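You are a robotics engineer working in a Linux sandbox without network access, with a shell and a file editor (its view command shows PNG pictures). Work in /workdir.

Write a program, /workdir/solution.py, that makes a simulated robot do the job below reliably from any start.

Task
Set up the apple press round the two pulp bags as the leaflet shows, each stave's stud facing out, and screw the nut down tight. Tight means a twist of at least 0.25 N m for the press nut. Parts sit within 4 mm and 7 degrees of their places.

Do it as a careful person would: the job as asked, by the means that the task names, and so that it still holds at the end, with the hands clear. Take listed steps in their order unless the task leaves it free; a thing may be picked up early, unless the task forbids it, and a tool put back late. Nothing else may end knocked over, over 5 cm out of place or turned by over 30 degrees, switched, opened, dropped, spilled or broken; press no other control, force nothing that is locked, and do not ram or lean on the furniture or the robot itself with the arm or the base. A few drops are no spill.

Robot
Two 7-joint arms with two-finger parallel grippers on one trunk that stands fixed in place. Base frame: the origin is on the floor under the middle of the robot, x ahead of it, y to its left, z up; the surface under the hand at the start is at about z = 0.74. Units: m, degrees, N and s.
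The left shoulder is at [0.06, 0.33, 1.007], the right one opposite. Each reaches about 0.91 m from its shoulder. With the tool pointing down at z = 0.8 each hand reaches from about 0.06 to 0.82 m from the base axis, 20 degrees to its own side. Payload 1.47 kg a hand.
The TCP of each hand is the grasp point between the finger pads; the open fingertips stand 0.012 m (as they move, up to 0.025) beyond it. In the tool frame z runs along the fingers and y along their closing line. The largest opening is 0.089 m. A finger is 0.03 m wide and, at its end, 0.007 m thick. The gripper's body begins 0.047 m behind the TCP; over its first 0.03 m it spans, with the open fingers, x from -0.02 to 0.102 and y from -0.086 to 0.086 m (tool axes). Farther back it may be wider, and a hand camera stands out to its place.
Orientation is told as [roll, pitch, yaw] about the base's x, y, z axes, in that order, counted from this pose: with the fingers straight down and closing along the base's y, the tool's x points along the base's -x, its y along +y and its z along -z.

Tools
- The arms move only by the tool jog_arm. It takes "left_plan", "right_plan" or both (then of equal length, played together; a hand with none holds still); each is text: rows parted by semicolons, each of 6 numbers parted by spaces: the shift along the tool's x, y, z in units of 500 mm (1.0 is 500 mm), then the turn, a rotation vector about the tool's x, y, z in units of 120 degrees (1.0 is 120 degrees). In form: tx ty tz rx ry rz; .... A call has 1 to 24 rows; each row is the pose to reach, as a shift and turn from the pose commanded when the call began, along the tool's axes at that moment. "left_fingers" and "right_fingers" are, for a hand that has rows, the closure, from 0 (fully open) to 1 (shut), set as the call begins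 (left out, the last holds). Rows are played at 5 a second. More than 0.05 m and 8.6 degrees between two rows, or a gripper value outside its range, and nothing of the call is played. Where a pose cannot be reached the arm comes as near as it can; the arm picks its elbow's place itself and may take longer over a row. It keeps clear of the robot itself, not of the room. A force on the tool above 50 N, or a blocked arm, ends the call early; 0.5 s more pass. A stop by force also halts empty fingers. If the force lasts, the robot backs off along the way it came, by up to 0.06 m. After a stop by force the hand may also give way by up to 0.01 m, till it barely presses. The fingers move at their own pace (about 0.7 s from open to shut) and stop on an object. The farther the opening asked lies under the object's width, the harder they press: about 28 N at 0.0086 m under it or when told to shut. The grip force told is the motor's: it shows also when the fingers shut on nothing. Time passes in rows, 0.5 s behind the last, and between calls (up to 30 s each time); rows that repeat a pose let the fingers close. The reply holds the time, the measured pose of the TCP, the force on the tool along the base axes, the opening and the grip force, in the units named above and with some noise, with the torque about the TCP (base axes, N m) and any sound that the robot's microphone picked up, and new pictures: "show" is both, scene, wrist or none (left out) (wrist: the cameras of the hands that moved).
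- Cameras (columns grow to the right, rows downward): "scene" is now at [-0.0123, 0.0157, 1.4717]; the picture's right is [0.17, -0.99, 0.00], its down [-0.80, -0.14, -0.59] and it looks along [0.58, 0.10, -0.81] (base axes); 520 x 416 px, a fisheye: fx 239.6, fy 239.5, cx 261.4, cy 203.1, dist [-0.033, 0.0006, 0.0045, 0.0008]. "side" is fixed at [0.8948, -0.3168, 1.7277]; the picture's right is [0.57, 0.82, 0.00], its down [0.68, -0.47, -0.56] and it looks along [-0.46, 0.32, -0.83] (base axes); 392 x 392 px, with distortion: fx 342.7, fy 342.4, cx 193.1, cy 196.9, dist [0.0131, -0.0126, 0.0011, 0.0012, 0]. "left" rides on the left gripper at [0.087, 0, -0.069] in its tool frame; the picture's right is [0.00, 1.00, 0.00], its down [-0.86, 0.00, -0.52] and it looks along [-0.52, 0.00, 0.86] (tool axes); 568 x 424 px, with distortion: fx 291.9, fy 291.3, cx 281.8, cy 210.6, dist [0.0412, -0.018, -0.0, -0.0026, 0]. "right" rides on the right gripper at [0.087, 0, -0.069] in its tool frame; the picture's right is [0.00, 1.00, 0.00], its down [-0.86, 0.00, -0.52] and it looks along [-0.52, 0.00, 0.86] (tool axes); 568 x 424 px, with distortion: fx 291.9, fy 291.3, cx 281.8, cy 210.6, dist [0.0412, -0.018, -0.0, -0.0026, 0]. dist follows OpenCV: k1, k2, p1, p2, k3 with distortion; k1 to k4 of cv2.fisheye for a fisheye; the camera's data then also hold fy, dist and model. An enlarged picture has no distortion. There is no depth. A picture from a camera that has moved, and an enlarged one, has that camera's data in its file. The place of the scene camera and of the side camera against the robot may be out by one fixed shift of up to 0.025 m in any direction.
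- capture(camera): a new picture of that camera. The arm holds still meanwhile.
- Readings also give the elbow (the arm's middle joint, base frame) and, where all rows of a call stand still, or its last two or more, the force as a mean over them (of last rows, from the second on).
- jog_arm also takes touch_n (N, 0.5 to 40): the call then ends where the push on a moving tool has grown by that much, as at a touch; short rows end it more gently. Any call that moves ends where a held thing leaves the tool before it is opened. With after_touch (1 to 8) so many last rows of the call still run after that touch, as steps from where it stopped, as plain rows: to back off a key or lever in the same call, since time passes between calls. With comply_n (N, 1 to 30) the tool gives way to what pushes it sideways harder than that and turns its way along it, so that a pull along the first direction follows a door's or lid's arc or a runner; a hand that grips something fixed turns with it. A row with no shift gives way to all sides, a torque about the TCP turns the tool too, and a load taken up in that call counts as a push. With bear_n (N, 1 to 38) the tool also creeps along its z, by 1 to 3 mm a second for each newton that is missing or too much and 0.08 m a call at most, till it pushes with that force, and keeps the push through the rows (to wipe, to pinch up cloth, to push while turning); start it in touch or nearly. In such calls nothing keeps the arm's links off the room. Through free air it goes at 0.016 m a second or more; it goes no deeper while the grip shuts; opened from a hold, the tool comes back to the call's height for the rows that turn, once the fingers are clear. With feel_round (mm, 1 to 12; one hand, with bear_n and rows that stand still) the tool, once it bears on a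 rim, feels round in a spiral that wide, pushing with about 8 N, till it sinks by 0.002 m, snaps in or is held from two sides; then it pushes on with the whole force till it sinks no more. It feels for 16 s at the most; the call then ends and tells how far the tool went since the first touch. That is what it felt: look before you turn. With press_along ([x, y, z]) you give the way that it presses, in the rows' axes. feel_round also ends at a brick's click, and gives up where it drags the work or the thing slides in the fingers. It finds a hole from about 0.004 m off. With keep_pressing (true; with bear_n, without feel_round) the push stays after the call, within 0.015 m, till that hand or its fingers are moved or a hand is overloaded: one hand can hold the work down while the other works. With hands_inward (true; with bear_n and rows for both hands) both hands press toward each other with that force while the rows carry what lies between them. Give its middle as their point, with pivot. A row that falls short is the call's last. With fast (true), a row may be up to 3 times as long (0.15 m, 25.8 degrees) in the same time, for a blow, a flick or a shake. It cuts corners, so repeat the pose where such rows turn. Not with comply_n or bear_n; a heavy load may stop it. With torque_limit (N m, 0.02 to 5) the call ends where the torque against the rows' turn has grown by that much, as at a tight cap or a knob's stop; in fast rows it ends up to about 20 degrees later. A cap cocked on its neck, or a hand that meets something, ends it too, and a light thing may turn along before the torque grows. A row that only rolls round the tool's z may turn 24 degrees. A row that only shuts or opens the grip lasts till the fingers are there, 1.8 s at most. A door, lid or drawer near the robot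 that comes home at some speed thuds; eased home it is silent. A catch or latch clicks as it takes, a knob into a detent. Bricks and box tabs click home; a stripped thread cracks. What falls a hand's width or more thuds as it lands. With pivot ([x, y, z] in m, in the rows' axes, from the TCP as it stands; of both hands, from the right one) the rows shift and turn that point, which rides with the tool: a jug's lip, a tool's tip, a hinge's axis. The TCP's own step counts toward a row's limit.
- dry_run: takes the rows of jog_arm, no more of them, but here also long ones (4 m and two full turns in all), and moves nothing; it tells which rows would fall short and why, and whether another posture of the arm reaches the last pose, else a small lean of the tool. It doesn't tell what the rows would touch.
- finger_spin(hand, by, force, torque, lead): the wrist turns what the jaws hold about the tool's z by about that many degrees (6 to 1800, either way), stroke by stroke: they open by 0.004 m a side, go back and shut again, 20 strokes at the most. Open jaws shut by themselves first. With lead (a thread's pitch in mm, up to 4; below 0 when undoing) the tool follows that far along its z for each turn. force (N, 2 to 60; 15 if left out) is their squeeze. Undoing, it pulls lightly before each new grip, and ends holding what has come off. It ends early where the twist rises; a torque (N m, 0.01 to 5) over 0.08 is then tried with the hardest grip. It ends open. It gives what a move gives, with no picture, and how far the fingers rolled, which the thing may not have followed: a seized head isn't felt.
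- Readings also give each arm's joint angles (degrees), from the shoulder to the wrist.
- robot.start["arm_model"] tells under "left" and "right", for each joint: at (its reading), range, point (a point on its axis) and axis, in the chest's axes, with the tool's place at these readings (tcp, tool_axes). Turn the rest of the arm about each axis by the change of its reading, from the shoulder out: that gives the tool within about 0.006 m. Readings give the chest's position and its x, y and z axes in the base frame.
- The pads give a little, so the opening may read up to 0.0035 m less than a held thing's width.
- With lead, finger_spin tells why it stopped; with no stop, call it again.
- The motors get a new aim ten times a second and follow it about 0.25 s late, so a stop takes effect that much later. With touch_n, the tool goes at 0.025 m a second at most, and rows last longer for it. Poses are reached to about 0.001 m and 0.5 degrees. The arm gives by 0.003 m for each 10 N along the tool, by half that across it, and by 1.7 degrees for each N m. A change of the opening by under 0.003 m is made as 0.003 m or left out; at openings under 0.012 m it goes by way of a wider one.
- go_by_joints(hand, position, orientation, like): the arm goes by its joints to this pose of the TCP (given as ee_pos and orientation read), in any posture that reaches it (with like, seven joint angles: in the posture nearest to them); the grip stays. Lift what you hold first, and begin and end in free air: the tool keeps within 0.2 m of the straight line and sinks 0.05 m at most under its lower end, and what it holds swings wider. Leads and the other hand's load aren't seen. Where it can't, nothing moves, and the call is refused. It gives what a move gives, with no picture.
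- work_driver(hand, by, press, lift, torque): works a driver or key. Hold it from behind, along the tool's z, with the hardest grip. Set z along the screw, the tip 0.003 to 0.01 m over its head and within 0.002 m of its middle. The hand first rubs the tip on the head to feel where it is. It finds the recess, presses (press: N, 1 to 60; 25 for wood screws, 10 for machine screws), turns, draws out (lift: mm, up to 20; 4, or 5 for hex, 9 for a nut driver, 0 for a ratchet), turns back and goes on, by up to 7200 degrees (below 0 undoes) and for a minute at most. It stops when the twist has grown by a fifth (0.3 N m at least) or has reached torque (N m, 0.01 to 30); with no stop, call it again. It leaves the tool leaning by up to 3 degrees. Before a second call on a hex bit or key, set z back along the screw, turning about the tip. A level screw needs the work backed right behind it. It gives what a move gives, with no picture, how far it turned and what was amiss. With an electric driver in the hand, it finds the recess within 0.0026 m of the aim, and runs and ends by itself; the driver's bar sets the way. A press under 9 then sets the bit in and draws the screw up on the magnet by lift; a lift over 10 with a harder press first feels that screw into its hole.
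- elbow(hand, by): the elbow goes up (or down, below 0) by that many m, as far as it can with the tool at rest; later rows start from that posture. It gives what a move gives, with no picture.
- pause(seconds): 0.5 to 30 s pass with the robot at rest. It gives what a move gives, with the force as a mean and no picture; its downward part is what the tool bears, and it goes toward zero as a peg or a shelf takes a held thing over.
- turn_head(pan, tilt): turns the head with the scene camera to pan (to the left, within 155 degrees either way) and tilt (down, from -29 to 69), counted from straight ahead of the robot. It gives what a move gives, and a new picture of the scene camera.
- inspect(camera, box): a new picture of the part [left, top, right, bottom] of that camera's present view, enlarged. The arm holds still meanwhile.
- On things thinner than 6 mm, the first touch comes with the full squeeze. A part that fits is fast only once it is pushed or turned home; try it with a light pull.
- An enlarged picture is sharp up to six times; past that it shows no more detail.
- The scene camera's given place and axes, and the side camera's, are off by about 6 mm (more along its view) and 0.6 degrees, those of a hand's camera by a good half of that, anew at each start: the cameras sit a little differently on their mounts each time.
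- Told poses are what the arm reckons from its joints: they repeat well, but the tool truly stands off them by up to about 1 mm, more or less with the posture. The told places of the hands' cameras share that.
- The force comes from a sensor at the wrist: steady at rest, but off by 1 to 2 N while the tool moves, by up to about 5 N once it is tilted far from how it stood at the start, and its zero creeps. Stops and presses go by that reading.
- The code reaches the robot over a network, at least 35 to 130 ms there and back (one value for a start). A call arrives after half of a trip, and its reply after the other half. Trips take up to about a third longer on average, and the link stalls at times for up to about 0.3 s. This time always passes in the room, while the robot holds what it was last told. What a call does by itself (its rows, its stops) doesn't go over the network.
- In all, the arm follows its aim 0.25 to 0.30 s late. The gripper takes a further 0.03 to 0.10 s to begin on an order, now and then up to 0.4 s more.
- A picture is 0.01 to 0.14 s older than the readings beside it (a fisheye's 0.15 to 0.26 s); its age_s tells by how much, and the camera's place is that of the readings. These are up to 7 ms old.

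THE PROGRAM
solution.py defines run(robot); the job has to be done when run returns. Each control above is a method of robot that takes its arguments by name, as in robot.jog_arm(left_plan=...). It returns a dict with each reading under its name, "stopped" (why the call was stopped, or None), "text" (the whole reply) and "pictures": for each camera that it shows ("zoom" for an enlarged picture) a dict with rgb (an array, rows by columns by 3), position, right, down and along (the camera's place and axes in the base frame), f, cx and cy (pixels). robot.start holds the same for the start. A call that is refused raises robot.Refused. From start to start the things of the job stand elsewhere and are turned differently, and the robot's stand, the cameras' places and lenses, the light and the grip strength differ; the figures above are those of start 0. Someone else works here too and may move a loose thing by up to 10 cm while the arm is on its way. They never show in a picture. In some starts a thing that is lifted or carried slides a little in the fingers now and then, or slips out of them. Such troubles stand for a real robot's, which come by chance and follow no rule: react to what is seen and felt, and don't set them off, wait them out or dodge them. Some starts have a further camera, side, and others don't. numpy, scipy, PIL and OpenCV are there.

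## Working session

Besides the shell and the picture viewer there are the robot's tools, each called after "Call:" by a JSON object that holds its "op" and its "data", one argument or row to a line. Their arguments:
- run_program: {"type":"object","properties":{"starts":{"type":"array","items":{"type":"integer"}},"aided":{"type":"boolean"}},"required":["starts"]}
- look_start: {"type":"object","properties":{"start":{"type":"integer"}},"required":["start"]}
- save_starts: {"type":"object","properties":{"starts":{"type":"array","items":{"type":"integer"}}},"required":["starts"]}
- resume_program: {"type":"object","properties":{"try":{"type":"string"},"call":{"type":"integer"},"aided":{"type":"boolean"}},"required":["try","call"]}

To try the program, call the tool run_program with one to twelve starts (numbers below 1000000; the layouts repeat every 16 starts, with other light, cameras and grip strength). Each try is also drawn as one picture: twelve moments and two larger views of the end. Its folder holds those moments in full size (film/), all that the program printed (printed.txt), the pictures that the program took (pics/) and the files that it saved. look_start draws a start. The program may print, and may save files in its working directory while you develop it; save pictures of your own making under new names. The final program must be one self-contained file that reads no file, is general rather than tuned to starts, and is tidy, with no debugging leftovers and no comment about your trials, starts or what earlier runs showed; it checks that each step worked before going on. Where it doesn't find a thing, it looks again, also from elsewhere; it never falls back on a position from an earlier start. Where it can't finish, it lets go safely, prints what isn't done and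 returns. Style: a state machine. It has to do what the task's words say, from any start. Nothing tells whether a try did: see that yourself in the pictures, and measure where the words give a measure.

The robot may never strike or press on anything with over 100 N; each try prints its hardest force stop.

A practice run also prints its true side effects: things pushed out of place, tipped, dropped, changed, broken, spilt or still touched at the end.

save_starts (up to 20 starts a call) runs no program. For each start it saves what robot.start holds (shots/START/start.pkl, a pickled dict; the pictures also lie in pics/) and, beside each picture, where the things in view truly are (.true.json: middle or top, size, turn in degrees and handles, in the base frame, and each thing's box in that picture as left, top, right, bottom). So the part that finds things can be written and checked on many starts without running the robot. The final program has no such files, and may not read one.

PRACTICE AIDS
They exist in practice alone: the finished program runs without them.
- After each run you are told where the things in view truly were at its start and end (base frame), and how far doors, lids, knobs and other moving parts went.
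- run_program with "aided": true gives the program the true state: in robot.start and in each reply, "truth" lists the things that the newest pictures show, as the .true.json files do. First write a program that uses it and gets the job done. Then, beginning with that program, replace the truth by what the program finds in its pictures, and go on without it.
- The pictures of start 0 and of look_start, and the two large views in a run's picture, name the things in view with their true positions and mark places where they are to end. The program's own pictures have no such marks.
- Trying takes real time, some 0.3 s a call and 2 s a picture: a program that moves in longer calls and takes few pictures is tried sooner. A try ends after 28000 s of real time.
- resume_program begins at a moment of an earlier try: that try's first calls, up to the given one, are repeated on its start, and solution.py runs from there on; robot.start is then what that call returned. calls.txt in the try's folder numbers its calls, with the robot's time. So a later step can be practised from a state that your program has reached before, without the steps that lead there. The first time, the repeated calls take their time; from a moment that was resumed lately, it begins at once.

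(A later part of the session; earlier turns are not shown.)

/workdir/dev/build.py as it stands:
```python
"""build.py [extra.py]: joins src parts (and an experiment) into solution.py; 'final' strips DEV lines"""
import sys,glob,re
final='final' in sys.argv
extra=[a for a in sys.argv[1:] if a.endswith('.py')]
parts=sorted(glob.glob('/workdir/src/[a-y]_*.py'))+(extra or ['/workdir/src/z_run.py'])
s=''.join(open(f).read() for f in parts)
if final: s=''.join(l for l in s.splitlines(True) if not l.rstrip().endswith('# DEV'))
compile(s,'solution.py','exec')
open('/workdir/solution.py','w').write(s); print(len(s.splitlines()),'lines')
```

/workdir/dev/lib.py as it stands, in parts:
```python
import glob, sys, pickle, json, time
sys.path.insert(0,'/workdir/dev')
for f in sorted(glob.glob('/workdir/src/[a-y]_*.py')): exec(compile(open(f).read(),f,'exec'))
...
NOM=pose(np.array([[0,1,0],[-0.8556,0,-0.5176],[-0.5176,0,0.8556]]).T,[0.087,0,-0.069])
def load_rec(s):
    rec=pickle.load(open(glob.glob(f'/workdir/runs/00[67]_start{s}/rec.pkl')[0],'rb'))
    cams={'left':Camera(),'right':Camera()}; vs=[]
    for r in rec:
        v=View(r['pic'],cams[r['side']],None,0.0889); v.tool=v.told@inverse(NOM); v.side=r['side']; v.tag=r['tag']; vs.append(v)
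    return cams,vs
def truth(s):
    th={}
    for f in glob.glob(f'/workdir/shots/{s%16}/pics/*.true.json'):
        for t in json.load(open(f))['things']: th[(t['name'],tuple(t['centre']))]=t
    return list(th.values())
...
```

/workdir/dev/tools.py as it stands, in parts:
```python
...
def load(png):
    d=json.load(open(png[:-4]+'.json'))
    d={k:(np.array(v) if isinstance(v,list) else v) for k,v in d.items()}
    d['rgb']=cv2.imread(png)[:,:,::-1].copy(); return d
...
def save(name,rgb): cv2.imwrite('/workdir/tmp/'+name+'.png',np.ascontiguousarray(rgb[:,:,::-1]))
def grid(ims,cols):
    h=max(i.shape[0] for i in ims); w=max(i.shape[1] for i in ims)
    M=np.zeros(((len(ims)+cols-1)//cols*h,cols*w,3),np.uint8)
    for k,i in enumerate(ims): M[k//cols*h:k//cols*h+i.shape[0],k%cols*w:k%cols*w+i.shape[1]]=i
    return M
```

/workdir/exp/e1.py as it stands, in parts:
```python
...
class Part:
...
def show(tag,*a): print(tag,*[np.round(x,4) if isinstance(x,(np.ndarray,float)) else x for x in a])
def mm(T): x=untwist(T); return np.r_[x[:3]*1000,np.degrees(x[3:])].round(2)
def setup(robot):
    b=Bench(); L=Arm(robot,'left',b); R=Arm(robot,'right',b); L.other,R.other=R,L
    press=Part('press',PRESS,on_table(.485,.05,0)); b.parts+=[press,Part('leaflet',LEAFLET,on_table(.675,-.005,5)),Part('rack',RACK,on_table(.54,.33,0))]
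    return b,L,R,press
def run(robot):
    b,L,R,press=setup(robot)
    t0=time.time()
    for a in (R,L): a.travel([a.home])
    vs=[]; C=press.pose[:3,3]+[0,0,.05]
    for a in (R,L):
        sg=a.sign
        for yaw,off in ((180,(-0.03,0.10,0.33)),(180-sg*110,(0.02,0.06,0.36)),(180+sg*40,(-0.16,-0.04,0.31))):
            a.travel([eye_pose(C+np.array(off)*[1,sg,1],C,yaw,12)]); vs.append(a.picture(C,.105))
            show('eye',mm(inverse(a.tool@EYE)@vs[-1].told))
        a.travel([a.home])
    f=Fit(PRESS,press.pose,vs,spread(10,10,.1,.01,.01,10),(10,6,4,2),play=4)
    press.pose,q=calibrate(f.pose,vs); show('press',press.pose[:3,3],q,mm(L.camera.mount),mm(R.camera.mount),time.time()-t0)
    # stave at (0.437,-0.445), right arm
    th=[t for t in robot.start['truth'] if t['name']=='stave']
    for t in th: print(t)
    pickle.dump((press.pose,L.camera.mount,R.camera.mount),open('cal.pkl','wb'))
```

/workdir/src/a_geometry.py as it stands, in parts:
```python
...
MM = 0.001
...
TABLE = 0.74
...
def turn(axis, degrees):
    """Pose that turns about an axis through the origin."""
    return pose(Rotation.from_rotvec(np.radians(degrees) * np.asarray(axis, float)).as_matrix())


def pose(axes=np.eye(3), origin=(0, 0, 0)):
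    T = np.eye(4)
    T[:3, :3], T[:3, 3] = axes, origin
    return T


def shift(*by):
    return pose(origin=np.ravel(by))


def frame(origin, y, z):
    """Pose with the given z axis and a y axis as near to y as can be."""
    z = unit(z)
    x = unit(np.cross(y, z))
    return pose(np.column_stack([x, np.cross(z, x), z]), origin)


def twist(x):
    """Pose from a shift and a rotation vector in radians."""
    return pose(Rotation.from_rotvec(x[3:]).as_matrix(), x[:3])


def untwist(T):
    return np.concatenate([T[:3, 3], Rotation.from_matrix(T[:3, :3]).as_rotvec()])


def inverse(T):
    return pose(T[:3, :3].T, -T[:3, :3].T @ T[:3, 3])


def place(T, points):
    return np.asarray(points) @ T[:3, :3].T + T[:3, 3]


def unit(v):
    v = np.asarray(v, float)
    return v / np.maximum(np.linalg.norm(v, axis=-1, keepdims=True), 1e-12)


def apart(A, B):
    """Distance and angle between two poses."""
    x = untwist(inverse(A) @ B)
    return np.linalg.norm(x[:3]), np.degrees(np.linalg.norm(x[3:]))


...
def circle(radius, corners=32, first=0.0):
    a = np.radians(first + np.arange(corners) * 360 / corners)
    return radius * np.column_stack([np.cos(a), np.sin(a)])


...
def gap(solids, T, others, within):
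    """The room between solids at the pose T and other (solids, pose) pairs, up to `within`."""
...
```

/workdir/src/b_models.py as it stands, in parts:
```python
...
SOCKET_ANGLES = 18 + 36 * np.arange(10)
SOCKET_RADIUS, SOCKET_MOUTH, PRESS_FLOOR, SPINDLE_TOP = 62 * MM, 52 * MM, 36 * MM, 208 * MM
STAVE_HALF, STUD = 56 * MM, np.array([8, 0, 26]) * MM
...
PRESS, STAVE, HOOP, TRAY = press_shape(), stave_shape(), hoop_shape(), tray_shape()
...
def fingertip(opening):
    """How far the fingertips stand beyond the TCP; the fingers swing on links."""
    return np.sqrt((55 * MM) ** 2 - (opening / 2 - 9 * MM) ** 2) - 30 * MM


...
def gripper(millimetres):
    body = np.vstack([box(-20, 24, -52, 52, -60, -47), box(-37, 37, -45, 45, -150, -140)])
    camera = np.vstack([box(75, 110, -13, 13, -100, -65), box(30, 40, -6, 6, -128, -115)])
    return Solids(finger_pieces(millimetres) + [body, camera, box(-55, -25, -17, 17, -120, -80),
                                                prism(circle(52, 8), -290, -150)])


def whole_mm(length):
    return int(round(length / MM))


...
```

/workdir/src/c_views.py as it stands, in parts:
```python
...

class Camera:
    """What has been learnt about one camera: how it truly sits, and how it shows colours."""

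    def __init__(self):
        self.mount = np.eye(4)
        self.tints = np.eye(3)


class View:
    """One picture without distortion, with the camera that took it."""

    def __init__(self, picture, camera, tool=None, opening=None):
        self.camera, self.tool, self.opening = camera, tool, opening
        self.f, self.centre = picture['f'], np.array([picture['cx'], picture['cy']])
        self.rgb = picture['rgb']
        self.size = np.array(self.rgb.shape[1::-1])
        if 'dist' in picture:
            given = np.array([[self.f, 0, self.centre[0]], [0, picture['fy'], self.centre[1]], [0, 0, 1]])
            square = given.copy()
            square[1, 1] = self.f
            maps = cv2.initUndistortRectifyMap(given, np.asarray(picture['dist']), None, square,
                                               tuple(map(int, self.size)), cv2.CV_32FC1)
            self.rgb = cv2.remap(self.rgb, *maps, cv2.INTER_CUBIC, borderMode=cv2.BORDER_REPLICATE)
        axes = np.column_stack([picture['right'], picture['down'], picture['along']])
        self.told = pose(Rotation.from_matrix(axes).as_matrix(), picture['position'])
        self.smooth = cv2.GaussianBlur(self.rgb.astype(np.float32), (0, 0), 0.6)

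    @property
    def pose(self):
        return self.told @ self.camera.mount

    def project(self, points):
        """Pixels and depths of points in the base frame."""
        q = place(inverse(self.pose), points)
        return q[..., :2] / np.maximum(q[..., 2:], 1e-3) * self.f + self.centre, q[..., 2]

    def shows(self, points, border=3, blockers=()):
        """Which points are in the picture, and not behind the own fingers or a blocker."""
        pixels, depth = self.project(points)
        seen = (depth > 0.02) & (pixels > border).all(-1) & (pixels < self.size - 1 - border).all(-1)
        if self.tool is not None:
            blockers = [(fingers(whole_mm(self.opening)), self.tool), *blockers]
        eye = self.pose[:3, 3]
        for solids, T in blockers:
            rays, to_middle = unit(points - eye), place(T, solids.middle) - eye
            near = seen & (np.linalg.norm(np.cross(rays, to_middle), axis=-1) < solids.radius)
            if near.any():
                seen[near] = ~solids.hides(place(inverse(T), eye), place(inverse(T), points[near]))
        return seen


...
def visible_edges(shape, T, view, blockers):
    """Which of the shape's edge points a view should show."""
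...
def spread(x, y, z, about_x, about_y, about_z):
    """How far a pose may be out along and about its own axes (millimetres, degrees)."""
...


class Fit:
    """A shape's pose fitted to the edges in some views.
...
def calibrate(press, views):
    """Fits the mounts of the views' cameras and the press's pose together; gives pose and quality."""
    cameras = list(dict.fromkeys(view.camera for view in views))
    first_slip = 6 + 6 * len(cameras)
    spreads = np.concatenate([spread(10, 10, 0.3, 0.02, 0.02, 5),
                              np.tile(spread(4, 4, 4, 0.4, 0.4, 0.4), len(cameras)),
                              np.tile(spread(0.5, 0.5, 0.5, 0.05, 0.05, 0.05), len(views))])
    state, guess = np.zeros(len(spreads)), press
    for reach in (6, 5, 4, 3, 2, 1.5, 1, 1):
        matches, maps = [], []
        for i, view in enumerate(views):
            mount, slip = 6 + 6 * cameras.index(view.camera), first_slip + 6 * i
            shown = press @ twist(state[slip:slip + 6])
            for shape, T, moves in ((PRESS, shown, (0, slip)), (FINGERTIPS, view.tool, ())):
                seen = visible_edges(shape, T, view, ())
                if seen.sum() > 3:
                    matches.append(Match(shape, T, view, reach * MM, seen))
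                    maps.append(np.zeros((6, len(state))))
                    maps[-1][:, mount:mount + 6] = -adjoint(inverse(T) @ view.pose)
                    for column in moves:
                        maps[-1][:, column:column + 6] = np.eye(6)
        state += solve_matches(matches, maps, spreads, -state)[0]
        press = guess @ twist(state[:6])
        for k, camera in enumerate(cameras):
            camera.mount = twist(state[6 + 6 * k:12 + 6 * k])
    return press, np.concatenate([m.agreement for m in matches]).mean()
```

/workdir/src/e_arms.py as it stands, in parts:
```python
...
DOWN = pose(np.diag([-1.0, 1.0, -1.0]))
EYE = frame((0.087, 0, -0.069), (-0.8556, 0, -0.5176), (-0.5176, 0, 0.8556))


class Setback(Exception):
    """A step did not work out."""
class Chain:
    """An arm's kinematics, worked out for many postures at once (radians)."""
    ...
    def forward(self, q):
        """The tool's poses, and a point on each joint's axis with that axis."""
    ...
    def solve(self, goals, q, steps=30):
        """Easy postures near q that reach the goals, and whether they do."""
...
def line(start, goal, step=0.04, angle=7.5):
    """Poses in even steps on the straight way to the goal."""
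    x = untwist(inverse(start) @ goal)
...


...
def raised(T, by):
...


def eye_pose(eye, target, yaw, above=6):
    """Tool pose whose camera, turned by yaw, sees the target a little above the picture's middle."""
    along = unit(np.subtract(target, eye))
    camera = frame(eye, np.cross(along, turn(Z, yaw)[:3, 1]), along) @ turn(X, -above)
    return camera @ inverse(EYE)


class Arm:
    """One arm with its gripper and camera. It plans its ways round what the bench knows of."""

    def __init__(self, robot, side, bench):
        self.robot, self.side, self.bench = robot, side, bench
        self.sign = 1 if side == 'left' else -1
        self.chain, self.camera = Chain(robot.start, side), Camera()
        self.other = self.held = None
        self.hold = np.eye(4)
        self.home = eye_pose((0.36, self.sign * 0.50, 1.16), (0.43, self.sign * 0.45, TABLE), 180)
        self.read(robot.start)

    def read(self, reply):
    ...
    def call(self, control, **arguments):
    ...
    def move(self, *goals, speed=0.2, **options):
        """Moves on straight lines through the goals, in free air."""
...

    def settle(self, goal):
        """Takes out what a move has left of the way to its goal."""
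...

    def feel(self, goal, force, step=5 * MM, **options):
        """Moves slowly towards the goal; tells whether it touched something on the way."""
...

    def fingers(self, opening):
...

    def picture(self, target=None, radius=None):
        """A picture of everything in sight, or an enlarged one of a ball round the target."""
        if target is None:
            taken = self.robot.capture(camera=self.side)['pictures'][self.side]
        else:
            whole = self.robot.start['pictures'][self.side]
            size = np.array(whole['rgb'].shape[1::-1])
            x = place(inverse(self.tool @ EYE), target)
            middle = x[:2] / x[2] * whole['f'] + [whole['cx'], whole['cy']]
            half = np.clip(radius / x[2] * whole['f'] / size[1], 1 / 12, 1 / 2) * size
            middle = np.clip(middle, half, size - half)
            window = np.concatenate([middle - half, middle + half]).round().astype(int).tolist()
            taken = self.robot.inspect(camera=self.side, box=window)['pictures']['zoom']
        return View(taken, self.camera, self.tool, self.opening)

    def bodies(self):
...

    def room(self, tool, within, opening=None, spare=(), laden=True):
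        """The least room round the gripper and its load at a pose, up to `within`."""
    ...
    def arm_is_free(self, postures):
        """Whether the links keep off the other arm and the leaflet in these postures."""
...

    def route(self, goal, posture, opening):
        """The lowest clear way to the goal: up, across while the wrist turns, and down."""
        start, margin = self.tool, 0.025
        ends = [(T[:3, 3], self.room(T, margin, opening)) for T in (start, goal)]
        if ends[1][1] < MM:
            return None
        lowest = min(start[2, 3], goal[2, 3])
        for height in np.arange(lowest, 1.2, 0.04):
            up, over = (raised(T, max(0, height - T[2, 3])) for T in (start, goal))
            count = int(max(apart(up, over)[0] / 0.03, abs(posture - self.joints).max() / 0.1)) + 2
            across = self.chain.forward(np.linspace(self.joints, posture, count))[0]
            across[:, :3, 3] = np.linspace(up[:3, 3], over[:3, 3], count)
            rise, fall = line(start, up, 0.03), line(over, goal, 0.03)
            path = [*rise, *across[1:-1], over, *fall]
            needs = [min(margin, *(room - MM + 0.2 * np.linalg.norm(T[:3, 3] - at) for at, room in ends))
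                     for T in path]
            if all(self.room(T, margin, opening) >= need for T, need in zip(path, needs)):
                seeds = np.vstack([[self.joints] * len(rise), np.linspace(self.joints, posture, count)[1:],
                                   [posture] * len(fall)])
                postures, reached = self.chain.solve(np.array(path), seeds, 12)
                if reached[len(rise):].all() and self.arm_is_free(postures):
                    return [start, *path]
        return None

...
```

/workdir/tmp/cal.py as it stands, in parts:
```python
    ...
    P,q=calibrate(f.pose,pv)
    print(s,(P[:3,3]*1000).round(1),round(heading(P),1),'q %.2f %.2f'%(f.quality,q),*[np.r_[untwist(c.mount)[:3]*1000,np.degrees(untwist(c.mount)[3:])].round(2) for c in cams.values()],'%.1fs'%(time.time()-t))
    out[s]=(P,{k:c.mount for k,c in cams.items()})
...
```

```bash
cd /workdir; head -12 runs/008_start0/printed.txt; cat runs/008_start0/calls.txt
```

```text
right travel [ 0.328 -0.488  1.054] cost 0.49 drift [ 9. -2. -6.  0. -8. -2.  6.] err 0.0006 0.34 None
left travel [0.328 0.488 1.054] cost 0.52 drift [ 11.  -3.  -8.   1. -11.  -3.   9.] err 0.0002 0.31 None
right travel [ 0.404 -0.023  1.025] cost 0.34 drift [-54. -17.  47.  -3.  48.  11. -35.] err 0.0018 0.29 None
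eye [-0.29 -0.37  0.88  0.13 -0.02  0.17]
right travel [ 0.52  -0.05   1.047] cost 0.53 drift [-24.   2.  27.  -0.  -5.  -2.   4.] err 0.0009 0.38 None
eye [ 0.33 -0.31  0.76  0.03  0.03  0.15]
right travel [0.327 0.114 0.992] cost 1.24 drift [-20.   1.  23.  -0.  -5.   3.   3.] err 0.0014 0.24 None
eye [-0.89  1.23  0.78  0.15  0.05  0.11]
right travel [ 0.328 -0.488  1.054] cost 0.72 drift [ 51. -30. -27.  -3. -57.  14.  49.] err 0.0027 0.26 None
left travel [0.404 0.123 1.025] cost 0.26 drift [-34.  -7.  29.  -2.  32.   9. -24.] err 0.0014 0.37 None
eye [-0.65 -0.41 -0.04  0.11  0.03  0.21]
left travel [0.52  0.15  1.047] cost 0.55 drift [-5.  0.  5. -0. -0. -0.  0.] err 0.0010 0.12 None
1 5.6 s jog_arm
2 7.1 s jog_arm
3 13.3 s jog_arm
4 14.8 s jog_arm
5 18.8 s jog_arm
6 19.0 s inspect
7 23.5 s jog_arm
8 23.6 s inspect
9 29.1 s jog_arm
10 30.6 s jog_arm
11 30.8 s inspect
12 35.3 s jog_arm
13 39.4 s jog_arm
14 39.5 s inspect
15 44.0 s jog_arm
16 44.1 s inspect
17 49.8 s jog_arm
18 51.3 s jog_arm
19 51.4 s inspect
20 55.5 s jog_arm
```

```bash
cd /workdir; python3 - <<'E'
s=open('src/e_arms.py').read()
i=s.index("    def route(self, goal")
s=s[:i]+'''    def is_clear(self, path, ends, margin, opening):
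        """Whether a path keeps the margin, or as much of it as the room at its ends allows."""
        for T in path:
            need = min(margin, *(room - MM + 0.2 * np.linalg.norm(T[:3, 3] - at) for at, room in ends))
            if self.room(T, margin, opening) < need:
                return False
        return True

    def route(self, goal, posture, opening):
        """The lowest clear way: poses to rise to and come down from, and the posture at the second.

        Between them the arm goes by its joints; no posture means that a straight line will do.
        """
        start = self.tool
        ends = [(T[:3, 3], self.room(T, 0.04, opening)) for T in (start, goal)]
        if ends[1][1] < MM or not self.arm_is_free(posture[None]):
            return None
        if abs(posture - self.joints).max() < 0.6 and apart(start, goal)[0] < 0.15:
            if self.is_clear(line(start, goal, 0.02), ends, 0.015, opening):
                return start, goal, None
        for height in np.arange(min(start[2, 3], goal[2, 3]), 1.25, 0.03):
            up, over = (raised(T, max(0, height - T[2, 3])) for T in (start, goal))
            if min(self.room(T, 0.04, opening) for T in (up, over)) < 0.02:
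                continue
            (first, last), reached = self.chain.solve(np.array([up, over]), np.array([self.joints, posture]), 8)
            postures = np.linspace(first, last, int(abs(last - first).max() / 0.06) + 2)
            across = self.chain.forward(postures)[0]
            if (reached.all() and across[:, 2, 3].min() > min(up[2, 3], over[2, 3]) - 0.045
                    and self.is_clear(across, ends, 0.03, opening) and self.arm_is_free(postures)
                    and self.is_clear(line(start, up, 0.02) + line(over, goal, 0.02), ends, 0.003, opening)):
                return up, over, last
        return None

    def swing(self, goal, posture):
        angles = Rotation.from_matrix((goal @ DOWN)[:3, :3]).as_euler('xyz', degrees=True)
        stopped = self.call('go_by_joints', hand=self.side, position=goal[:3, 3].tolist(),
                            orientation=angles.tolist(), like=np.degrees(posture).tolist())['stopped']
        print(self.side, 'swing', goal[:3, 3].round(3), 'drift', abs(np.degrees(self.joints - posture)).max().round(), 'err %.4f %.2f' % apart(self.tool, goal), stopped)  # DEV
        if stopped:
            raise Setback(f'the {self.side} arm was stopped ({stopped})')

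    def travel(self, goals):
        """Goes to the easiest of the goals that it can get to, and returns its index."""
        postures, costs = self.chain.postures(goals, self.joints)
        for k in np.argsort(costs)[:min(6, np.isfinite(costs).sum())]:
            way = self.route(goals[k], postures[k], None)
            if way:
                up, over, posture = way
                if apart(self.tool, up)[0] > MM:
                    self.move(up)
                if posture is not None:
                    self.swing(over, posture)
                if posture is None or apart(over, goals[k])[0] > MM:
                    self.move(goals[k])
                return k
        raise Setback(f'the {self.side} arm has no clear way')
'''
open('src/e_arms.py','w').write(s)
s=open('exp/e1.py').read()
open('exp/common.py','w').write(s[:s.index('def run(robot)')])
E
cat > exp/e2.py <<'E'
def run(robot):
    b,L,R,press=setup(robot)
    for a in (R,L): a.travel([a.home])
    vs=[]; C=press.pose[:3,3]+[0,0,.05]; rec=[]
    for a in (R,L):
        sg=a.sign
        for yaw,off in ((180,(-0.03,0.10,0.33)),(180-sg*110,(0.02,0.06,0.36)),(180+sg*40,(-0.16,-0.04,0.31)),(180,(0.03,0.1,0.27)),(180-sg*60,(-0.03,0.2,0.27))):
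            g=eye_pose(C+np.array(off)*[1,sg,1],C,yaw,12)
            a.travel([g]); T0=a.tool; v0=a.picture(C,.105)
            a.call('pause',seconds=1.0); T1=a.tool; v=a.picture(C,.105); vs.append(v)
            a.call('pause',seconds=0.5); T2=a.tool
            show('goal',mm(inverse(g)@T0),mm(inverse(g)@T1),mm(inverse(g)@T2))
            show('   eye',mm(inverse(T0@EYE)@v0.told),mm(inverse(T1@EYE)@v.told))
            rec.append((a.side,v0,v,T0,T1,T2,g))
        a.travel([a.home])
    for mode in (0,1):
        L.camera.mount=R.camera.mount=np.eye(4)
        if mode:
            for v in vs: v.told=v.tool@EYE
        f=Fit(PRESS,press.pose,vs,spread(10,10,.1,.01,.01,10),(10,6,4,2),play=4)
        P,q=calibrate(f.pose,vs); show('press',P[:3,3],q,mm(L.camera.mount),mm(R.camera.mount))
        for v in vs: show('   ',mm(inverse(P)@Fit(PRESS,P,[v],spread(3,3,3,.01,.01,1),(2,1.5,1,1),play=.01).pose))
E
python3 dev/build.py exp/common.py exp/e2.py
```

```text
818 lines
```

Call:
{"op": "run_program", "data": {
  "starts": [0]
}}

```text
start 0: the program ran to its end; ended at 78 s after 54 calls; force stops 0; side effects: none; picture: runs/009_start0/film.png
truly, at the start (base frame, m): pulp bag middle [0.353, 0.3, 0.784], turned 92.0 degrees; half plate middle [0.303, 0.46, 0.761], turned -116.0 degrees; pulp bag middle [0.356, 0.218, 0.784], turned -88.0 degrees; half plate middle [0.607, -0.177, 0.761], turned 3.0 degrees; stave middle [0.501, 0.514, 0.746], turned 130.0 degrees; stave middle [0.471, 0.278, 0.746], turned -21.0 degrees; stave middle [0.389, 0.399, 0.746], turned 171.0 degrees; stave middle [0.332, 0.376, 0.75], turned -13.0 degrees; stave middle [0.629, 0.168, 0.746], turned 159.0 degrees; stave middle [0.597, -0.288, 0.746], turned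 174.0 degrees; stave middle [0.437, -0.445, 0.746], turned 49.0 degrees; stave middle [0.382, -0.443, 0.746], turned 45.0 degrees; stave middle [0.442, -0.191, 0.759], turned 76.0 degrees; stave middle [0.426, -0.374, 0.748], turned 80.0 degrees; press hoop middle [0.397, -0.186, 0.748], turned 85.0 degrees; bridge block middle [0.269, 0.107, 0.752], turned -85.0 degrees
truly, at the end (base frame, m): pulp bag middle [0.353, 0.3, 0.784], turned 92.0 degrees; half plate middle [0.303, 0.46, 0.761], turned -116.0 degrees; pulp bag middle [0.356, 0.218, 0.784], turned -88.0 degrees; half plate middle [0.607, -0.177, 0.761], turned 3.0 degrees; stave middle [0.501, 0.514, 0.746], turned 130.0 degrees; stave middle [0.471, 0.278, 0.746], turned -21.0 degrees; stave middle [0.389, 0.399, 0.746], turned 171.0 degrees; stave middle [0.332, 0.376, 0.75], turned -13.0 degrees; stave middle [0.629, 0.168, 0.746], turned 159.0 degrees; stave middle [0.597, -0.288, 0.746], turned 174.0 degrees; stave middle [0.437, -0.445, 0.746], turned 49.0 degrees; stave middle [0.382, -0.443, 0.746], turned 45.0 degrees; stave middle [0.442, -0.191, 0.759], turned 76.0 degrees; stave middle [0.426, -0.374, 0.748], turned 80.0 degrees; press hoop middle [0.397, -0.186, 0.748], turned 85.0 degrees; bridge block middle [0.269, 0.107, 0.752], turned -85.0 degrees
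.328 -0.488  1.054] drift 1.0 err 0.0009 0.44 None
left swing [0.404 0.123 1.025] drift 0.0 err 0.0004 0.20 None
goal [-0.1   0.39  0.12  0.17 -0.1   0.  ] [ 0.04 -0.09  0.02  0.07 -0.    0.04] [ 0.04 -0.09  0.02  0.07 -0.1   0.  ]
   eye [-0.61 -0.48  0.02  0.11  0.02  0.2 ] [-0.44 -0.56  0.12  0.03 -0.04  0.1 ]
left swing [0.52  0.15  1.047] drift 4.0 err 0.0006 0.10 None
goal [ 0.49 -0.09  0.36  0.05 -0.03  0.09] [ 0.5   0.1   0.48  0.05 -0.03  0.09] [ 0.5   0.1   0.48  0.05 -0.03  0.09]
   eye [-0.17  1.32  0.05  0.02 -0.1   0.15] [-0.36  1.39  0.05  0.02 -0.09  0.12]
left swing [ 0.327 -0.014  0.992] drift 9.0 err 0.0002 0.24 None
goal [-0.05 -0.12 -0.14  0.23 -0.05  0.07] [-0.07 -0.22 -0.04  0.16 -0.16  0.11] [-0.07 -0.22 -0.04  0.16 -0.16  0.11]
   eye [-0.05 -0.48  0.53  0.01  0.11  0.15] [ 0.06 -0.24  0.36  0.12  0.06  0.09]
left swing [0.446 0.118 0.979] drift 0.0 err 0.0002 0.26 None
goal [ 0.19  0.08 -0.11 -0.07  0.25  0.04] [-0.15  0.09  0.04 -0.07  0.15  0.01] [-0.15  0.09  0.04 -0.07  0.15  0.01]
   eye [-0.59 -0.17  0.1   0.01 -0.03  0.13] [-0.33 -0.11 -0.26  0.11 -0.07  0.16]
left swing [0.439 0.237 0.951] drift 2.0 err 0.0006 0.19 None
goal [-0.13 -0.53 -0.29  0.02  0.19  0.02] [-0.04 -0.46 -0.13  0.1   0.2  -0.03] [-0.04 -0.46 -0.13  0.1   0.2  -0.03]
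   eye [-0.75  0.37 -0.25  0.07  0.01  0.15] [-0.8   0.42 -0.28  0.02  0.06  0.24]
left swing [0.328 0.488 1.054] drift 1.0 err 0.0005 0.14 None
press [0.486  0.0507 0.7399] 0.9629 [-0.28 -3.99  6.19 -0.21  0.1   0.26] [-0.58  1.66 -2.96 -0.18  0.09 -0.15]
    [ 0.31  0.03 -0.13  0.   -0.   -0.01]
    [-0.14 -0.52 -0.32  0.   -0.   -0.02]
    [-0.43 -0.11  0.4   0.   -0.   -0.03]
    [ 0.52  0.19 -0.26  0.   -0.   -0.01]
    [ 0.02 -0.31 -0.12 -0.   -0.   -0.  ]
    [ 0.06  0.33 -0.4  -0.   -0.    0.02]
    [ 0.07  0.1  -0.05 -0.   -0.    0.04]
    [ 0.28 -0.    0.36 -0.   -0.    0.06]
    [-0.17  0.4   0.01 -0.   -0.    0.02]
    [-0.62 -0.07  0.14  0.   -0.    0.01]
press [0.485  0.0501 0.74  ] 0.9629 [ 0.1  -3.25  6.27 -0.13  0.09  0.24] [-0.65  2.3  -2.4  -0.12  0.14 -0.18]
    [ 0.03  0.38  0.06  0.   -0.    0.02]
    [ 0.19 -0.22  0.06  0.   -0.   -0.  ]
    [ 0.15 -0.15 -0.16 -0.    0.   -0.05]
    [ 0.28 -0.48 -0.22  0.   -0.   -0.06]
    [-0.36 -0.11  0.07 -0.    0.    0.03]
    [ 0.09  0.2  -0.03 -0.   -0.   -0.02]
    [-0.29 -0.01 -0.1  -0.   -0.    0.01]
    [ 0.17  0.06  0.11  0.    0.   -0.01]
    [-0.21  0.15  0.17 -0.    0.    0.03]
    [-0.04  0.15 -0.09  0.   -0.    0.11]
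```

```bash
cd /workdir; python3 - <<'E'
s=open('src/c_views.py').read()
i=s.index("class Camera:"); j=s.index("    def project(self")
s=s[:i]+'''class Camera:
    """A hand camera: where it sits on the tool, and how it shows colours."""

    def __init__(self, picture, tool):
        axes = np.column_stack([picture['right'], picture['down'], picture['along']])
        self.mount = inverse(tool) @ pose(Rotation.from_matrix(axes).as_matrix(), picture['position'])
        self.f, self.centre = picture['f'], np.array([picture['cx'], picture['cy']])
        self.size = np.array(picture['rgb'].shape[1::-1])
        self.tints = np.eye(3)

    def aimed(self, eye, target, yaw, above=6):
        """Tool pose that shows the target a little above the picture's middle, turned by yaw."""
        along = unit(np.subtract(target, eye))
        return frame(eye, np.cross(along, turn(Z, yaw)[:3, 1]), along) @ turn(X, -above) @ inverse(self.mount)

    def window(self, tool, target, radius):
        """The part of the picture that holds a ball round the target."""
        x = place(inverse(tool @ self.mount), target)
        half = np.clip(radius / x[2] * self.f / self.size[1], 1 / 12, 1 / 2) * self.size
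        middle = np.clip(x[:2] / x[2] * self.f + self.centre, half, self.size - half)
        return np.concatenate([middle - half, middle + half]).round().astype(int).tolist()


class View:
    """One picture without distortion, with the state of the hand that took it."""

    def __init__(self, picture, camera, tool, opening):
        self.camera, self.tool, self.opening = camera, tool, opening
        self.f, self.centre = picture['f'], np.array([picture['cx'], picture['cy']])
        self.rgb = picture['rgb']
        self.size = np.array(self.rgb.shape[1::-1])
        if 'dist' in picture:
            given = np.array([[self.f, 0, self.centre[0]], [0, picture['fy'], self.centre[1]], [0, 0, 1]])
            square = given.copy()
            square[1, 1] = self.f
            maps = cv2.initUndistortRectifyMap(given, np.asarray(picture['dist']), None, square,
                                               tuple(map(int, self.size)), cv2.CV_32FC1)
            self.rgb = cv2.remap(self.rgb, *maps, cv2.INTER_CUBIC, borderMode=cv2.BORDER_REPLICATE)

    @functools.cached_property
    def smooth(self):
        return cv2.GaussianBlur(self.rgb.astype(np.float32), (0, 0), 0.6)

    @property
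    def pose(self):
        return self.tool @ self.camera.mount

'''+s[j:]
s=s.replace('''        if self.tool is not None:
            blockers = [(fingers(whole_mm(self.opening)), self.tool), *blockers]
        eye = self.pose[:3, 3]
        for solids, T in blockers:''','''        eye = self.pose[:3, 3]
        for solids, T in [(fingers(whole_mm(self.opening)), self.tool), *blockers]:''')
s=s.replace("    state, guess = np.zeros(len(spreads)), press\n","    state, guess, told = np.zeros(len(spreads)), press, [camera.mount for camera in cameras]\n")
s=s.replace("camera.mount = twist(state[6 + 6 * k:12 + 6 * k])","camera.mount = told[k] @ twist(state[6 + 6 * k:12 + 6 * k])")
open('src/c_views.py','w').write(s)
s=open('src/e_arms.py').read()
i=s.index("def eye_pose("); j=s.index("class Arm:")
s=s[:i]+s[j:]
s=s.replace("EYE = frame((0.087, 0, -0.069), (-0.8556, 0, -0.5176), (-0.5176, 0, 0.8556))\n","")
s=s.replace('''        self.chain, self.camera = Chain(robot.start, side), Camera()
        self.other = self.held = None
        self.hold = np.eye(4)
        self.home = eye_pose((0.36, self.sign * 0.50, 1.16), (0.43, self.sign * 0.45, TABLE), 180)
        self.read(robot.start)
''','''        self.other = self.held = self.hold = None
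        self.read(robot.start)
        self.chain, self.camera = Chain(robot.start, side), Camera(robot.start['pictures'][side], self.tool)
        self.home = self.camera.aimed((0.36, self.sign * 0.50, 1.16), (0.43, self.sign * 0.45, TABLE), 180)
''')
i=s.index("            whole = self.robot.start"); j=s.index("            taken = self.robot.inspect")
s=s[:i]+"            window = self.camera.window(self.tool, target, radius)\n"+s[j:]
open('src/e_arms.py','w').write(s)
s=open('dev/lib.py').read()
i=s.index("def load_rec(s):"); j=s.index("def truth(s)")
s=s[:i]+'''def told_of(p): return pose(Rotation.from_matrix(np.column_stack([p['right'],p['down'],p['along']])).as_matrix(),p['position'])
def load_rec(s):
    rec=pickle.load(open(glob.glob(f'/workdir/runs/00[67]_start{s}/rec.pkl')[0],'rb'))
    cams={}; vs=[]
    for r in rec:
        T=told_of(r['pic'])@inverse(NOM)
        if r['side'] not in cams: cams[r['side']]=Camera(r['pic'],T)
        v=View(r['pic'],cams[r['side']],T,0.0889); v.side=r['side']; v.tag=r['tag']; vs.append(v)
    return cams,vs
'''+s[j:]
open('dev/lib.py','w').write(s)
s=open('tmp/cal.py').read().replace("untwist(c.mount)","untwist(inverse(NOM)@c.mount)")
open('tmp/cal.py','w').write(s)
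E
python3 tmp/cal.py | head -3
cat >> exp/common.py <<'E'
NOM=pose(np.array([[0,1,0],[-0.8556,0,-0.5176],[-0.5176,0,0.8556]]).T,[0.087,0,-0.069])
def cal0(L,R):
    for a,x in ((L,[0.1,-3.25,6.27,-0.13,0.09,0.24]),(R,[-0.65,2.3,-2.4,-0.12,0.14,-0.18])):
        a.camera.mount=NOM@twist(np.r_[np.array(x[:3])*MM,np.radians(x[3:])])
def draw(view,items):
    im=view.rgb.copy()
    for shape,T in items:
        ok=visible_edges(shape,T,view,())
        for p in view.project(place(T,shape.points[ok]))[0]: cv2.circle(im,(int(p[0]*16),int(p[1]*16)),16,(0,255,255),-1,cv2.LINE_AA,4)
    return im
N=[0]
def dump(views,items):
    for v in views:
        N[0]+=1; cv2.imwrite('d%02d.png'%N[0],draw(v,items)[:,:,::-1])
def lying(x,y,yaw,z=0.7475):
    a=turn(Z,yaw)[:3,:3]
    return frame((x,y,z),a[:,0],a[:,1])
def tip_pose(point,y,z,width): return frame(point,y,z)@shift(0,0,-fingertip(width))
E
cat > exp/e3.py <<'E'
def stave_cycle(b,A,B,press,guess,k):
    st=Part('stave',STAVE,guess); b.parts.append(st); c=guess[:3,3]
    vs=[]
    A.travel([A.camera.aimed(c+[-.07,0,.25],c,180)]); vs.append(A.picture(c,.075))
    A.travel([A.camera.aimed(c+[.07,0,.25],c,180)]); vs.append(A.picture(c,.075))
    f=Fit(STAVE,guess,vs,spread(5,8,8,10,10,5),(6,4,2.5,1.5,1)); S=f.pose
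    if S[2,0]>0: S=S@turn(Z,180)
    if S[2,2]<0: S=S@turn(X,180)
    st.pose=S; show('stave',S[:3,3],S[:3,2],S[:3,0],f.quality,f.count,f.doubt*1000); dump(vs,[(STAVE,S)])
    Gs=[tip_pose((6.5*MM,0,-10*MM),sy*Y,X,.03) for sy in (1,-1)]
    Gs=[G@shift(0,0,min(0,A.room(S@G,.01,.03,[st])-1.5*MM)) for G in Gs]
    G=Gs[A.travel([S@G@shift(0,0,-.05) for G in Gs])]
    A.move(S@G@shift(0,0,-.015),opening=.039); show('t',A.feel(S@G,8),mm(inverse(S@G)@A.tool),A.force)
    A.fingers(.02); show('grip',A.opening,A.squeeze,A.force)
    A.held,A.hold=st,inverse(A.tool)@S; G=inverse(A.hold)
    A.move(raised(A.tool,.06)); show('lift',A.opening,A.squeeze,A.force)
    seat=press.pose@turn(Z,SOCKET_ANGLES[k])@shift(SOCKET_RADIUS,0,PRESS_FLOOR+STAVE_HALF)
    Hs=[tip_pose((0,0,.036),sx*X,turn(X,t)[:3,:3]@-Z,.01) for sx in (1,-1) for t in (27,-27)]
    cs=B.chain.postures([raised(seat,.02)@H for H in Hs],B.joints)[1]; show('seat costs',cs)
    spots=[shift(.40,press.pose[1,3]*0,.98)@turn(Z,B.sign*az)@turn(Y,e)@turn(Z,r) for az in (60,90,120) for e in (0,25,50,75) for r in range(0,360,30)]
    t=time.time()
    ca=A.chain.postures([T@G for T in spots],A.joints)[1]
    cb=B.chain.postures([T@H for T in spots for H in Hs],B.joints)[1].reshape(-1,4)
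    tot=ca[:,None]+cb+cs; i,j=np.unravel_index(tot.argmin(),tot.shape); T,H=spots[i],Hs[j]
    show('hand-over',i//48,i//12%4,i%12,j,ca[i],cb[i,j],time.time()-t,(T@G)[:3,2],(T@H)[:3,2],gap(gripper(30),T@G,[(gripper(24),T@H)],.05))
    A.travel([T@G]); B.travel([T@H@shift(0,0,-.06)])
    vs=[A.picture(T[:3,3],.07),B.picture(T[:3,3],.07)]
    f=Fit(STAVE,st.pose,vs,spread(3,1,4,1,5,1),blockers=A.bodies()); show('in A',mm(inverse(st.pose)@f.pose),f.quality,f.count,f.doubt*1000); dump(vs,[(STAVE,f.pose)])
    A.hold=inverse(A.tool)@f.pose; g=f.pose@H
    B.move(g@shift(0,0,-.03),opening=.024); show('t',B.feel(g,6),mm(inverse(g)@B.tool),B.force,A.force)
    B.fingers(0); show('grip',B.opening,B.squeeze,B.force,A.force)
    S=st.pose; A.held=None; B.held,B.hold=st,inverse(B.tool)@S
    A.fingers(.05); A.move(A.tool@shift(0,0,-.06)); show('free',B.opening,B.force)
    vs=[A.picture(T[:3,3],.07),B.picture(T[:3,3],.07)]
    f=Fit(STAVE,st.pose,vs,spread(1,3,3,4,1,1),blockers=B.bodies()); show('in B',mm(inverse(st.pose)@f.pose),f.quality,f.count,f.doubt*1000); dump(vs,[(STAVE,f.pose)])
    B.hold=inverse(B.tool)@f.pose
    A.travel([A.home])
    g=raised(seat,.024)@inverse(B.hold); B.travel([g]); B.settle(g)
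    v=B.picture(raised(seat,-.02)[:3,3],.06)
    f=Fit(STAVE,st.pose,[v],spread(1,1,1,2,1,1),(2,1.5,1,1),blockers=B.bodies()); show('hover',mm(inverse(st.pose)@f.pose),f.quality,f.count,f.doubt*1000)
    p=Fit(PRESS,press.pose,[v],spread(2,2,1,.01,.01,1),(2,1.5,1,1),blockers=b.bodies(press)); show('press',mm(inverse(press.pose)@p.pose),p.quality,p.count); dump([v],[(STAVE,f.pose),(PRESS,p.pose)])
    g=raised(seat,-.004)@inverse(B.hold); show('t',B.feel(g,5,3*MM),mm(inverse(seat)@st.pose),B.force,B.moment)
    B.call('pause',seconds=.5); show('rest',mm(inverse(seat)@st.pose),B.force,B.moment)
    B.held=None; B.fingers(.02); B.move(raised(B.tool,.04))
    v=B.picture(seat[:3,3],.08); f=Fit(STAVE,seat,[v],spread(1,1,3,2,3,1),blockers=b.bodies(st)); show('seated',mm(inverse(seat)@f.pose),f.quality,f.count); dump([v],[(STAVE,f.pose)])
def run(robot):
    b,L,R,press=setup(robot); cal0(L,R)
    for a in (R,L): a.travel([a.home])
    stave_cycle(b,R,L,press,lying(.597,-.288,174),0)
    L.travel([L.home])
    stave_cycle(b,L,R,press,lying(.501,.514,130),9)
E
python3 dev/build.py exp/common.py exp/e3.py
```

```text
16 [483.9  50.3 740. ] -0.0 q 0.95 0.96 [-0.09  0.44  1.66 -0.21  0.06 -0.05] [-2.63 -0.15  1.61 -0.21  0.05  0.08] 0.7s
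17 [ 534.2 -100.4  740. ] -0.1 q 0.96 0.97 [ 1.47 -0.    0.62 -0.13 -0.16  0.08] [ 1.67 -1.87 -3.9   0.22 -0.02  0.02] 0.6s
18 [484.    1.5 740. ] 0.0 q 0.95 0.85 [ 1.27 -1.37 -4.5   0.11  0.36  0.02] [ 0.53 -0.11 -0.71  0.11  0.06 -0.05] 0.7s
864 lines
```

Call:
{"op": "run_program", "data": {
  "starts": [0],
  "aided": true
}}

```text
start 0: the program crashed; ended at 35 s after 23 calls; force stops 0; side effects: press stave is still touched; picture: runs/010_start0/film.png
truly, at the start (base frame, m): pulp bag middle [0.353, 0.3, 0.784], turned 92.0 degrees; half plate middle [0.303, 0.46, 0.761], turned -116.0 degrees; pulp bag middle [0.356, 0.218, 0.784], turned -88.0 degrees; half plate middle [0.607, -0.177, 0.761], turned 3.0 degrees; stave middle [0.501, 0.514, 0.746], turned 130.0 degrees; stave middle [0.471, 0.278, 0.746], turned -21.0 degrees; stave middle [0.389, 0.399, 0.746], turned 171.0 degrees; stave middle [0.332, 0.376, 0.75], turned -13.0 degrees; stave middle [0.629, 0.168, 0.746], turned 159.0 degrees; stave middle [0.597, -0.288, 0.746], turned 174.0 degrees; stave middle [0.437, -0.445, 0.746], turned 49.0 degrees; stave middle [0.382, -0.443, 0.746], turned 45.0 degrees; stave middle [0.442, -0.191, 0.759], turned 76.0 degrees; stave middle [0.426, -0.374, 0.748], turned 80.0 degrees; press hoop middle [0.397, -0.186, 0.748], turned 85.0 degrees; bridge block middle [0.269, 0.107, 0.752], turned -85.0 degrees
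truly, at the end (base frame, m): pulp bag middle [0.353, 0.3, 0.784], turned 92.0 degrees; half plate middle [0.303, 0.46, 0.761], turned -116.0 degrees; pulp bag middle [0.356, 0.218, 0.784], turned -88.0 degrees; half plate middle [0.607, -0.177, 0.761], turned 3.0 degrees; stave middle [0.501, 0.514, 0.746], turned 130.0 degrees; stave middle [0.471, 0.278, 0.746], turned -21.0 degrees; stave middle [0.389, 0.399, 0.746], turned 171.0 degrees; stave middle [0.332, 0.376, 0.75], turned -13.0 degrees; stave middle [0.629, 0.168, 0.746], turned 159.0 degrees; stave middle [0.401, 0.002, 0.977], turned 150.0 degrees; stave middle [0.437, -0.445, 0.746], turned 49.0 degrees; stave middle [0.382, -0.443, 0.746], turned 45.0 degrees; stave middle [0.442, -0.191, 0.759], turned 76.0 degrees; stave middle [0.426, -0.374, 0.748], turned 80.0 degrees; press hoop middle [0.397, -0.186, 0.748], turned 85.0 degrees; bridge block middle [0.269, 0.107, 0.752], turned -85.0 degrees
right swing [ 0.328 -0.488  1.055] drift 1.0 err 0.0009 0.34 None
left swing [0.329 0.488 1.055] drift 2.0 err 0.0005 0.46 None
right swing [ 0.509 -0.288  0.886] drift 2.0 err 0.0007 0.33 None
right swing [ 0.594 -0.288  0.912] drift 1.0 err 0.0008 0.16 None
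stave [ 0.5963 -0.2881  0.7498] [0.1009 0.9917 0.0792] [ 0.0142  0.0781 -0.9968] 0.9825 255 [ 0.6566  0.3706  0.3989  2.249   8.2287 15.4303]
right swing [ 0.594 -0.303  0.817] drift 1.0 err 0.0005 0.18 None
t False [ 0.01  0.15  0.02 -0.24  0.06 -0.01] [ 0.  -0.1  0. ]
grip 0.03 25.8 [ 0.3 -0.2  0.2]
lift 0.03 25.2 [ 0.1 -0.2 -0.3]
seat costs [0.9404 0.6915 0.3689 0.3811]
hand-over 0 2 0 2 0.3707 0.3833 0.3871 [ 0.3255  0.5552 -0.7654] [-0.7344 -0.3641 -0.5727] 0.0147
right swing [ 0.39  -0.017  0.988] drift 1.0 err 0.0007 0.19 None
left swing [0.476 0.055 1.052] drift 1.0 err 0.0003 0.25 None
in A [ 0.97  0.01  0.84  0.13 -0.02  0.16] 0.9632 95 [ 0.5231  0.8144  0.8967 10.8342  3.1756  9.9982]
t False [ 0.1   0.43 -0.1  -0.04 -0.07  0.07] [-0.2  0.8 -0.5] [ 0.2 -0.3 -0.2]
grip 0.0101 27.7 [-0.1  1.2 -0.2] [-0.1 -0.6  0.2]
free 0.0101 [-0.1  0.9 -0.3]
in B [-0.28  0.3  -1.04 -0.24 -0.27  0.19] 0.9413 153 [ 0.4292  0.4473  0.488   4.3624  4.002  15.8168]
right swing [ 0.328 -0.488  1.055] drift 1.0 err 0.0005 0.34 None
Traceback (most recent call last):
  File "solution.py", line 862, in run
    stave_cycle(b,R,L,press,lying(.597,-.288,174),0)
    ~~~~~~~~~~~^^^^^^^^^^^^^^^^^^^^^^^^^^^^^^^^^^^^^
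  File "solution.py", line 851, in stave_cycle
    g=raised(seat,.024)@inverse(B.hold); B.travel([g]); B.settle(g)
                                         ~~~~~~~~^^^^^
  File "solution.py", line 781, in travel
    raise Setback(f'the {self.side} arm has no clear way')
<run_path>.Setback: the left arm has no clear way
```

```bash
cd /workdir; cat > tmp/t1.py <<'E'
import sys; sys.path.insert(0,'/workdir/dev')
from lib import *
exec(open('exp/common.py').read())
class Rb: start=pickle.load(open(f'/workdir/shots/0/start.pkl','rb'))
b,L,R,press=setup(Rb)
def put(a,T): a.tool=T; a.joints=a.chain.postures([T],a.joints)[0][0]
put(R,R.home)
T=shift(.40,0,.98)@turn(Z,60)@turn(Y,50); H=tip_pose((0,0,.036),-X,turn(X,27)[:3,:3]@-Z,.01)
put(L,T@H); st=Part('s',STAVE,T); L.held=st; L.hold=inverse(H); L.opening=.01
seat=press.pose@turn(Z,18)@shift(SOCKET_RADIUS,0,PRESS_FLOOR+STAVE_HALF)
g=raised(seat,.024)@H
q,c=L.chain.postures([g],L.joints); print(q,c,L.room(g,.04),L.arm_is_free(q))
for h in np.arange(0,.3,.03): print(h,L.room(raised(g,h),.04),L.room(raised(L.tool,h),.04))
E
python3 tmp/t1.py; ls runs/010_start0 runs/010_start0/*/ | head -60
```

```text
[[ 0.6262  0.681   0.0043  1.223  -0.2725  1.627  -0.588 ]] [0.2634] 0.007999999999999986 True
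0.0 0.007999999999999986 0.038270499575081426
0.03 0.031062159312554724 0.04
0.06 0.036152966794863364 0.04
0.09 0.039100668283189866 0.04
0.12 0.04 0.04
0.15 0.04 0.04
0.18 0.04 0.04
0.21 0.04 0.04
0.24 0.04 0.04
0.27 0.04 0.04
runs/010_start0:
calls.txt
d01.png
d02.png
d03.png
d04.png
d05.png
d06.png
film
film.png
pics
printed.txt
solution.py

runs/010_start0/film/:
00_0s.png
01_6s.png
02_6s.png
03_13s.png
04_19s.png
05_19s.png
06_25s.png
07_25s.png
08_30s.png
09_35s.png
10_35s.png
11_35s.png

runs/010_start0/pics/:
000_left.json
000_left.png
000_right.json
000_right.png
000_scene.json
000_scene.png
000_side.json
000_side.png
005_zoom.json
005_zoom.png
007_zoom.json
007_zoom.png
018_zoom.json
018_zoom.png
019_zoom.json
019_zoom.png
026_zoom.json
026_zoom.png
027_zoom.json
027_zoom.png
```

```bash
cd /workdir; cat >> tmp/t1.py <<'E'
print(L.route(g,q[0],None) is None)
self=L; goal=g; start=L.tool; posture=q[0]; opening=None
ends = [(T[:3, 3], self.room(T, 0.04, opening)) for T in (start, goal)]
for height in np.arange(min(start[2, 3], goal[2, 3]), 1.25, 0.03):
    up, over = (raised(T, max(0, height - T[2, 3])) for T in (start, goal))
    (first, last), reached = self.chain.solve(np.array([up, over]), np.array([self.joints, posture]), 8)
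    postures = np.linspace(first, last, int(abs(last - first).max() / 0.06) + 2)
    across,pts,_ = self.chain.forward(postures)
    print(round(height,2),reached,np.linalg.norm(pts[-1,5]-pts[-1,1]),self.is_clear(across, ends, 0.03, opening),self.arm_is_free(postures),self.is_clear(line(start, up, 0.02) + line(over, goal, 0.02), ends, 0.003, opening),min(self.room(T,.04) for T in across))
E
python3 tmp/t1.py | tail -15; python3 - <<'E'
import cv2,sys
sys.path.insert(0,'/workdir/dev')
from tools import *
save('a',grid([cv2.imread(f'/workdir/runs/010_start0/d{k:02d}.png')[:,:,::-1] for k in range(1,7)],3))
E
```

```text
0.24 0.04 0.04
0.27 0.04 0.04
True
0.91 [ True  True] 0.5951293153591571 False True True -0.0062877595971905596
0.94 [ True  True] 0.6034551797502539 False True True -0.006178173372118356
0.97 [ True  True] 0.6131017488217236 False True True -0.006679863321831935
1.0 [ True  True] 0.6239959125196193 False True True -0.006011186092465859
1.03 [ True False] 0.6360476512213169 False True True -0.004999472412682215
1.06 [ True False] 0.6489532122758518 False True True -0.0049607659356834906
1.09 [ True False] 0.6458948105432325 False True True 0.001041215770791741
1.12 [ True False] 0.6478260611701053 False True True 0.021503723782560956
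1.15 [ True False] 0.6478272375607061 True True True 0.03966135896298586
1.18 [ True False] 0.6478281513847653 True True True 0.04
1.21 [False False] 0.6478288816685692 True True True 0.04
1.24 [False False] 0.6478294786579415 True True True 0.04
```

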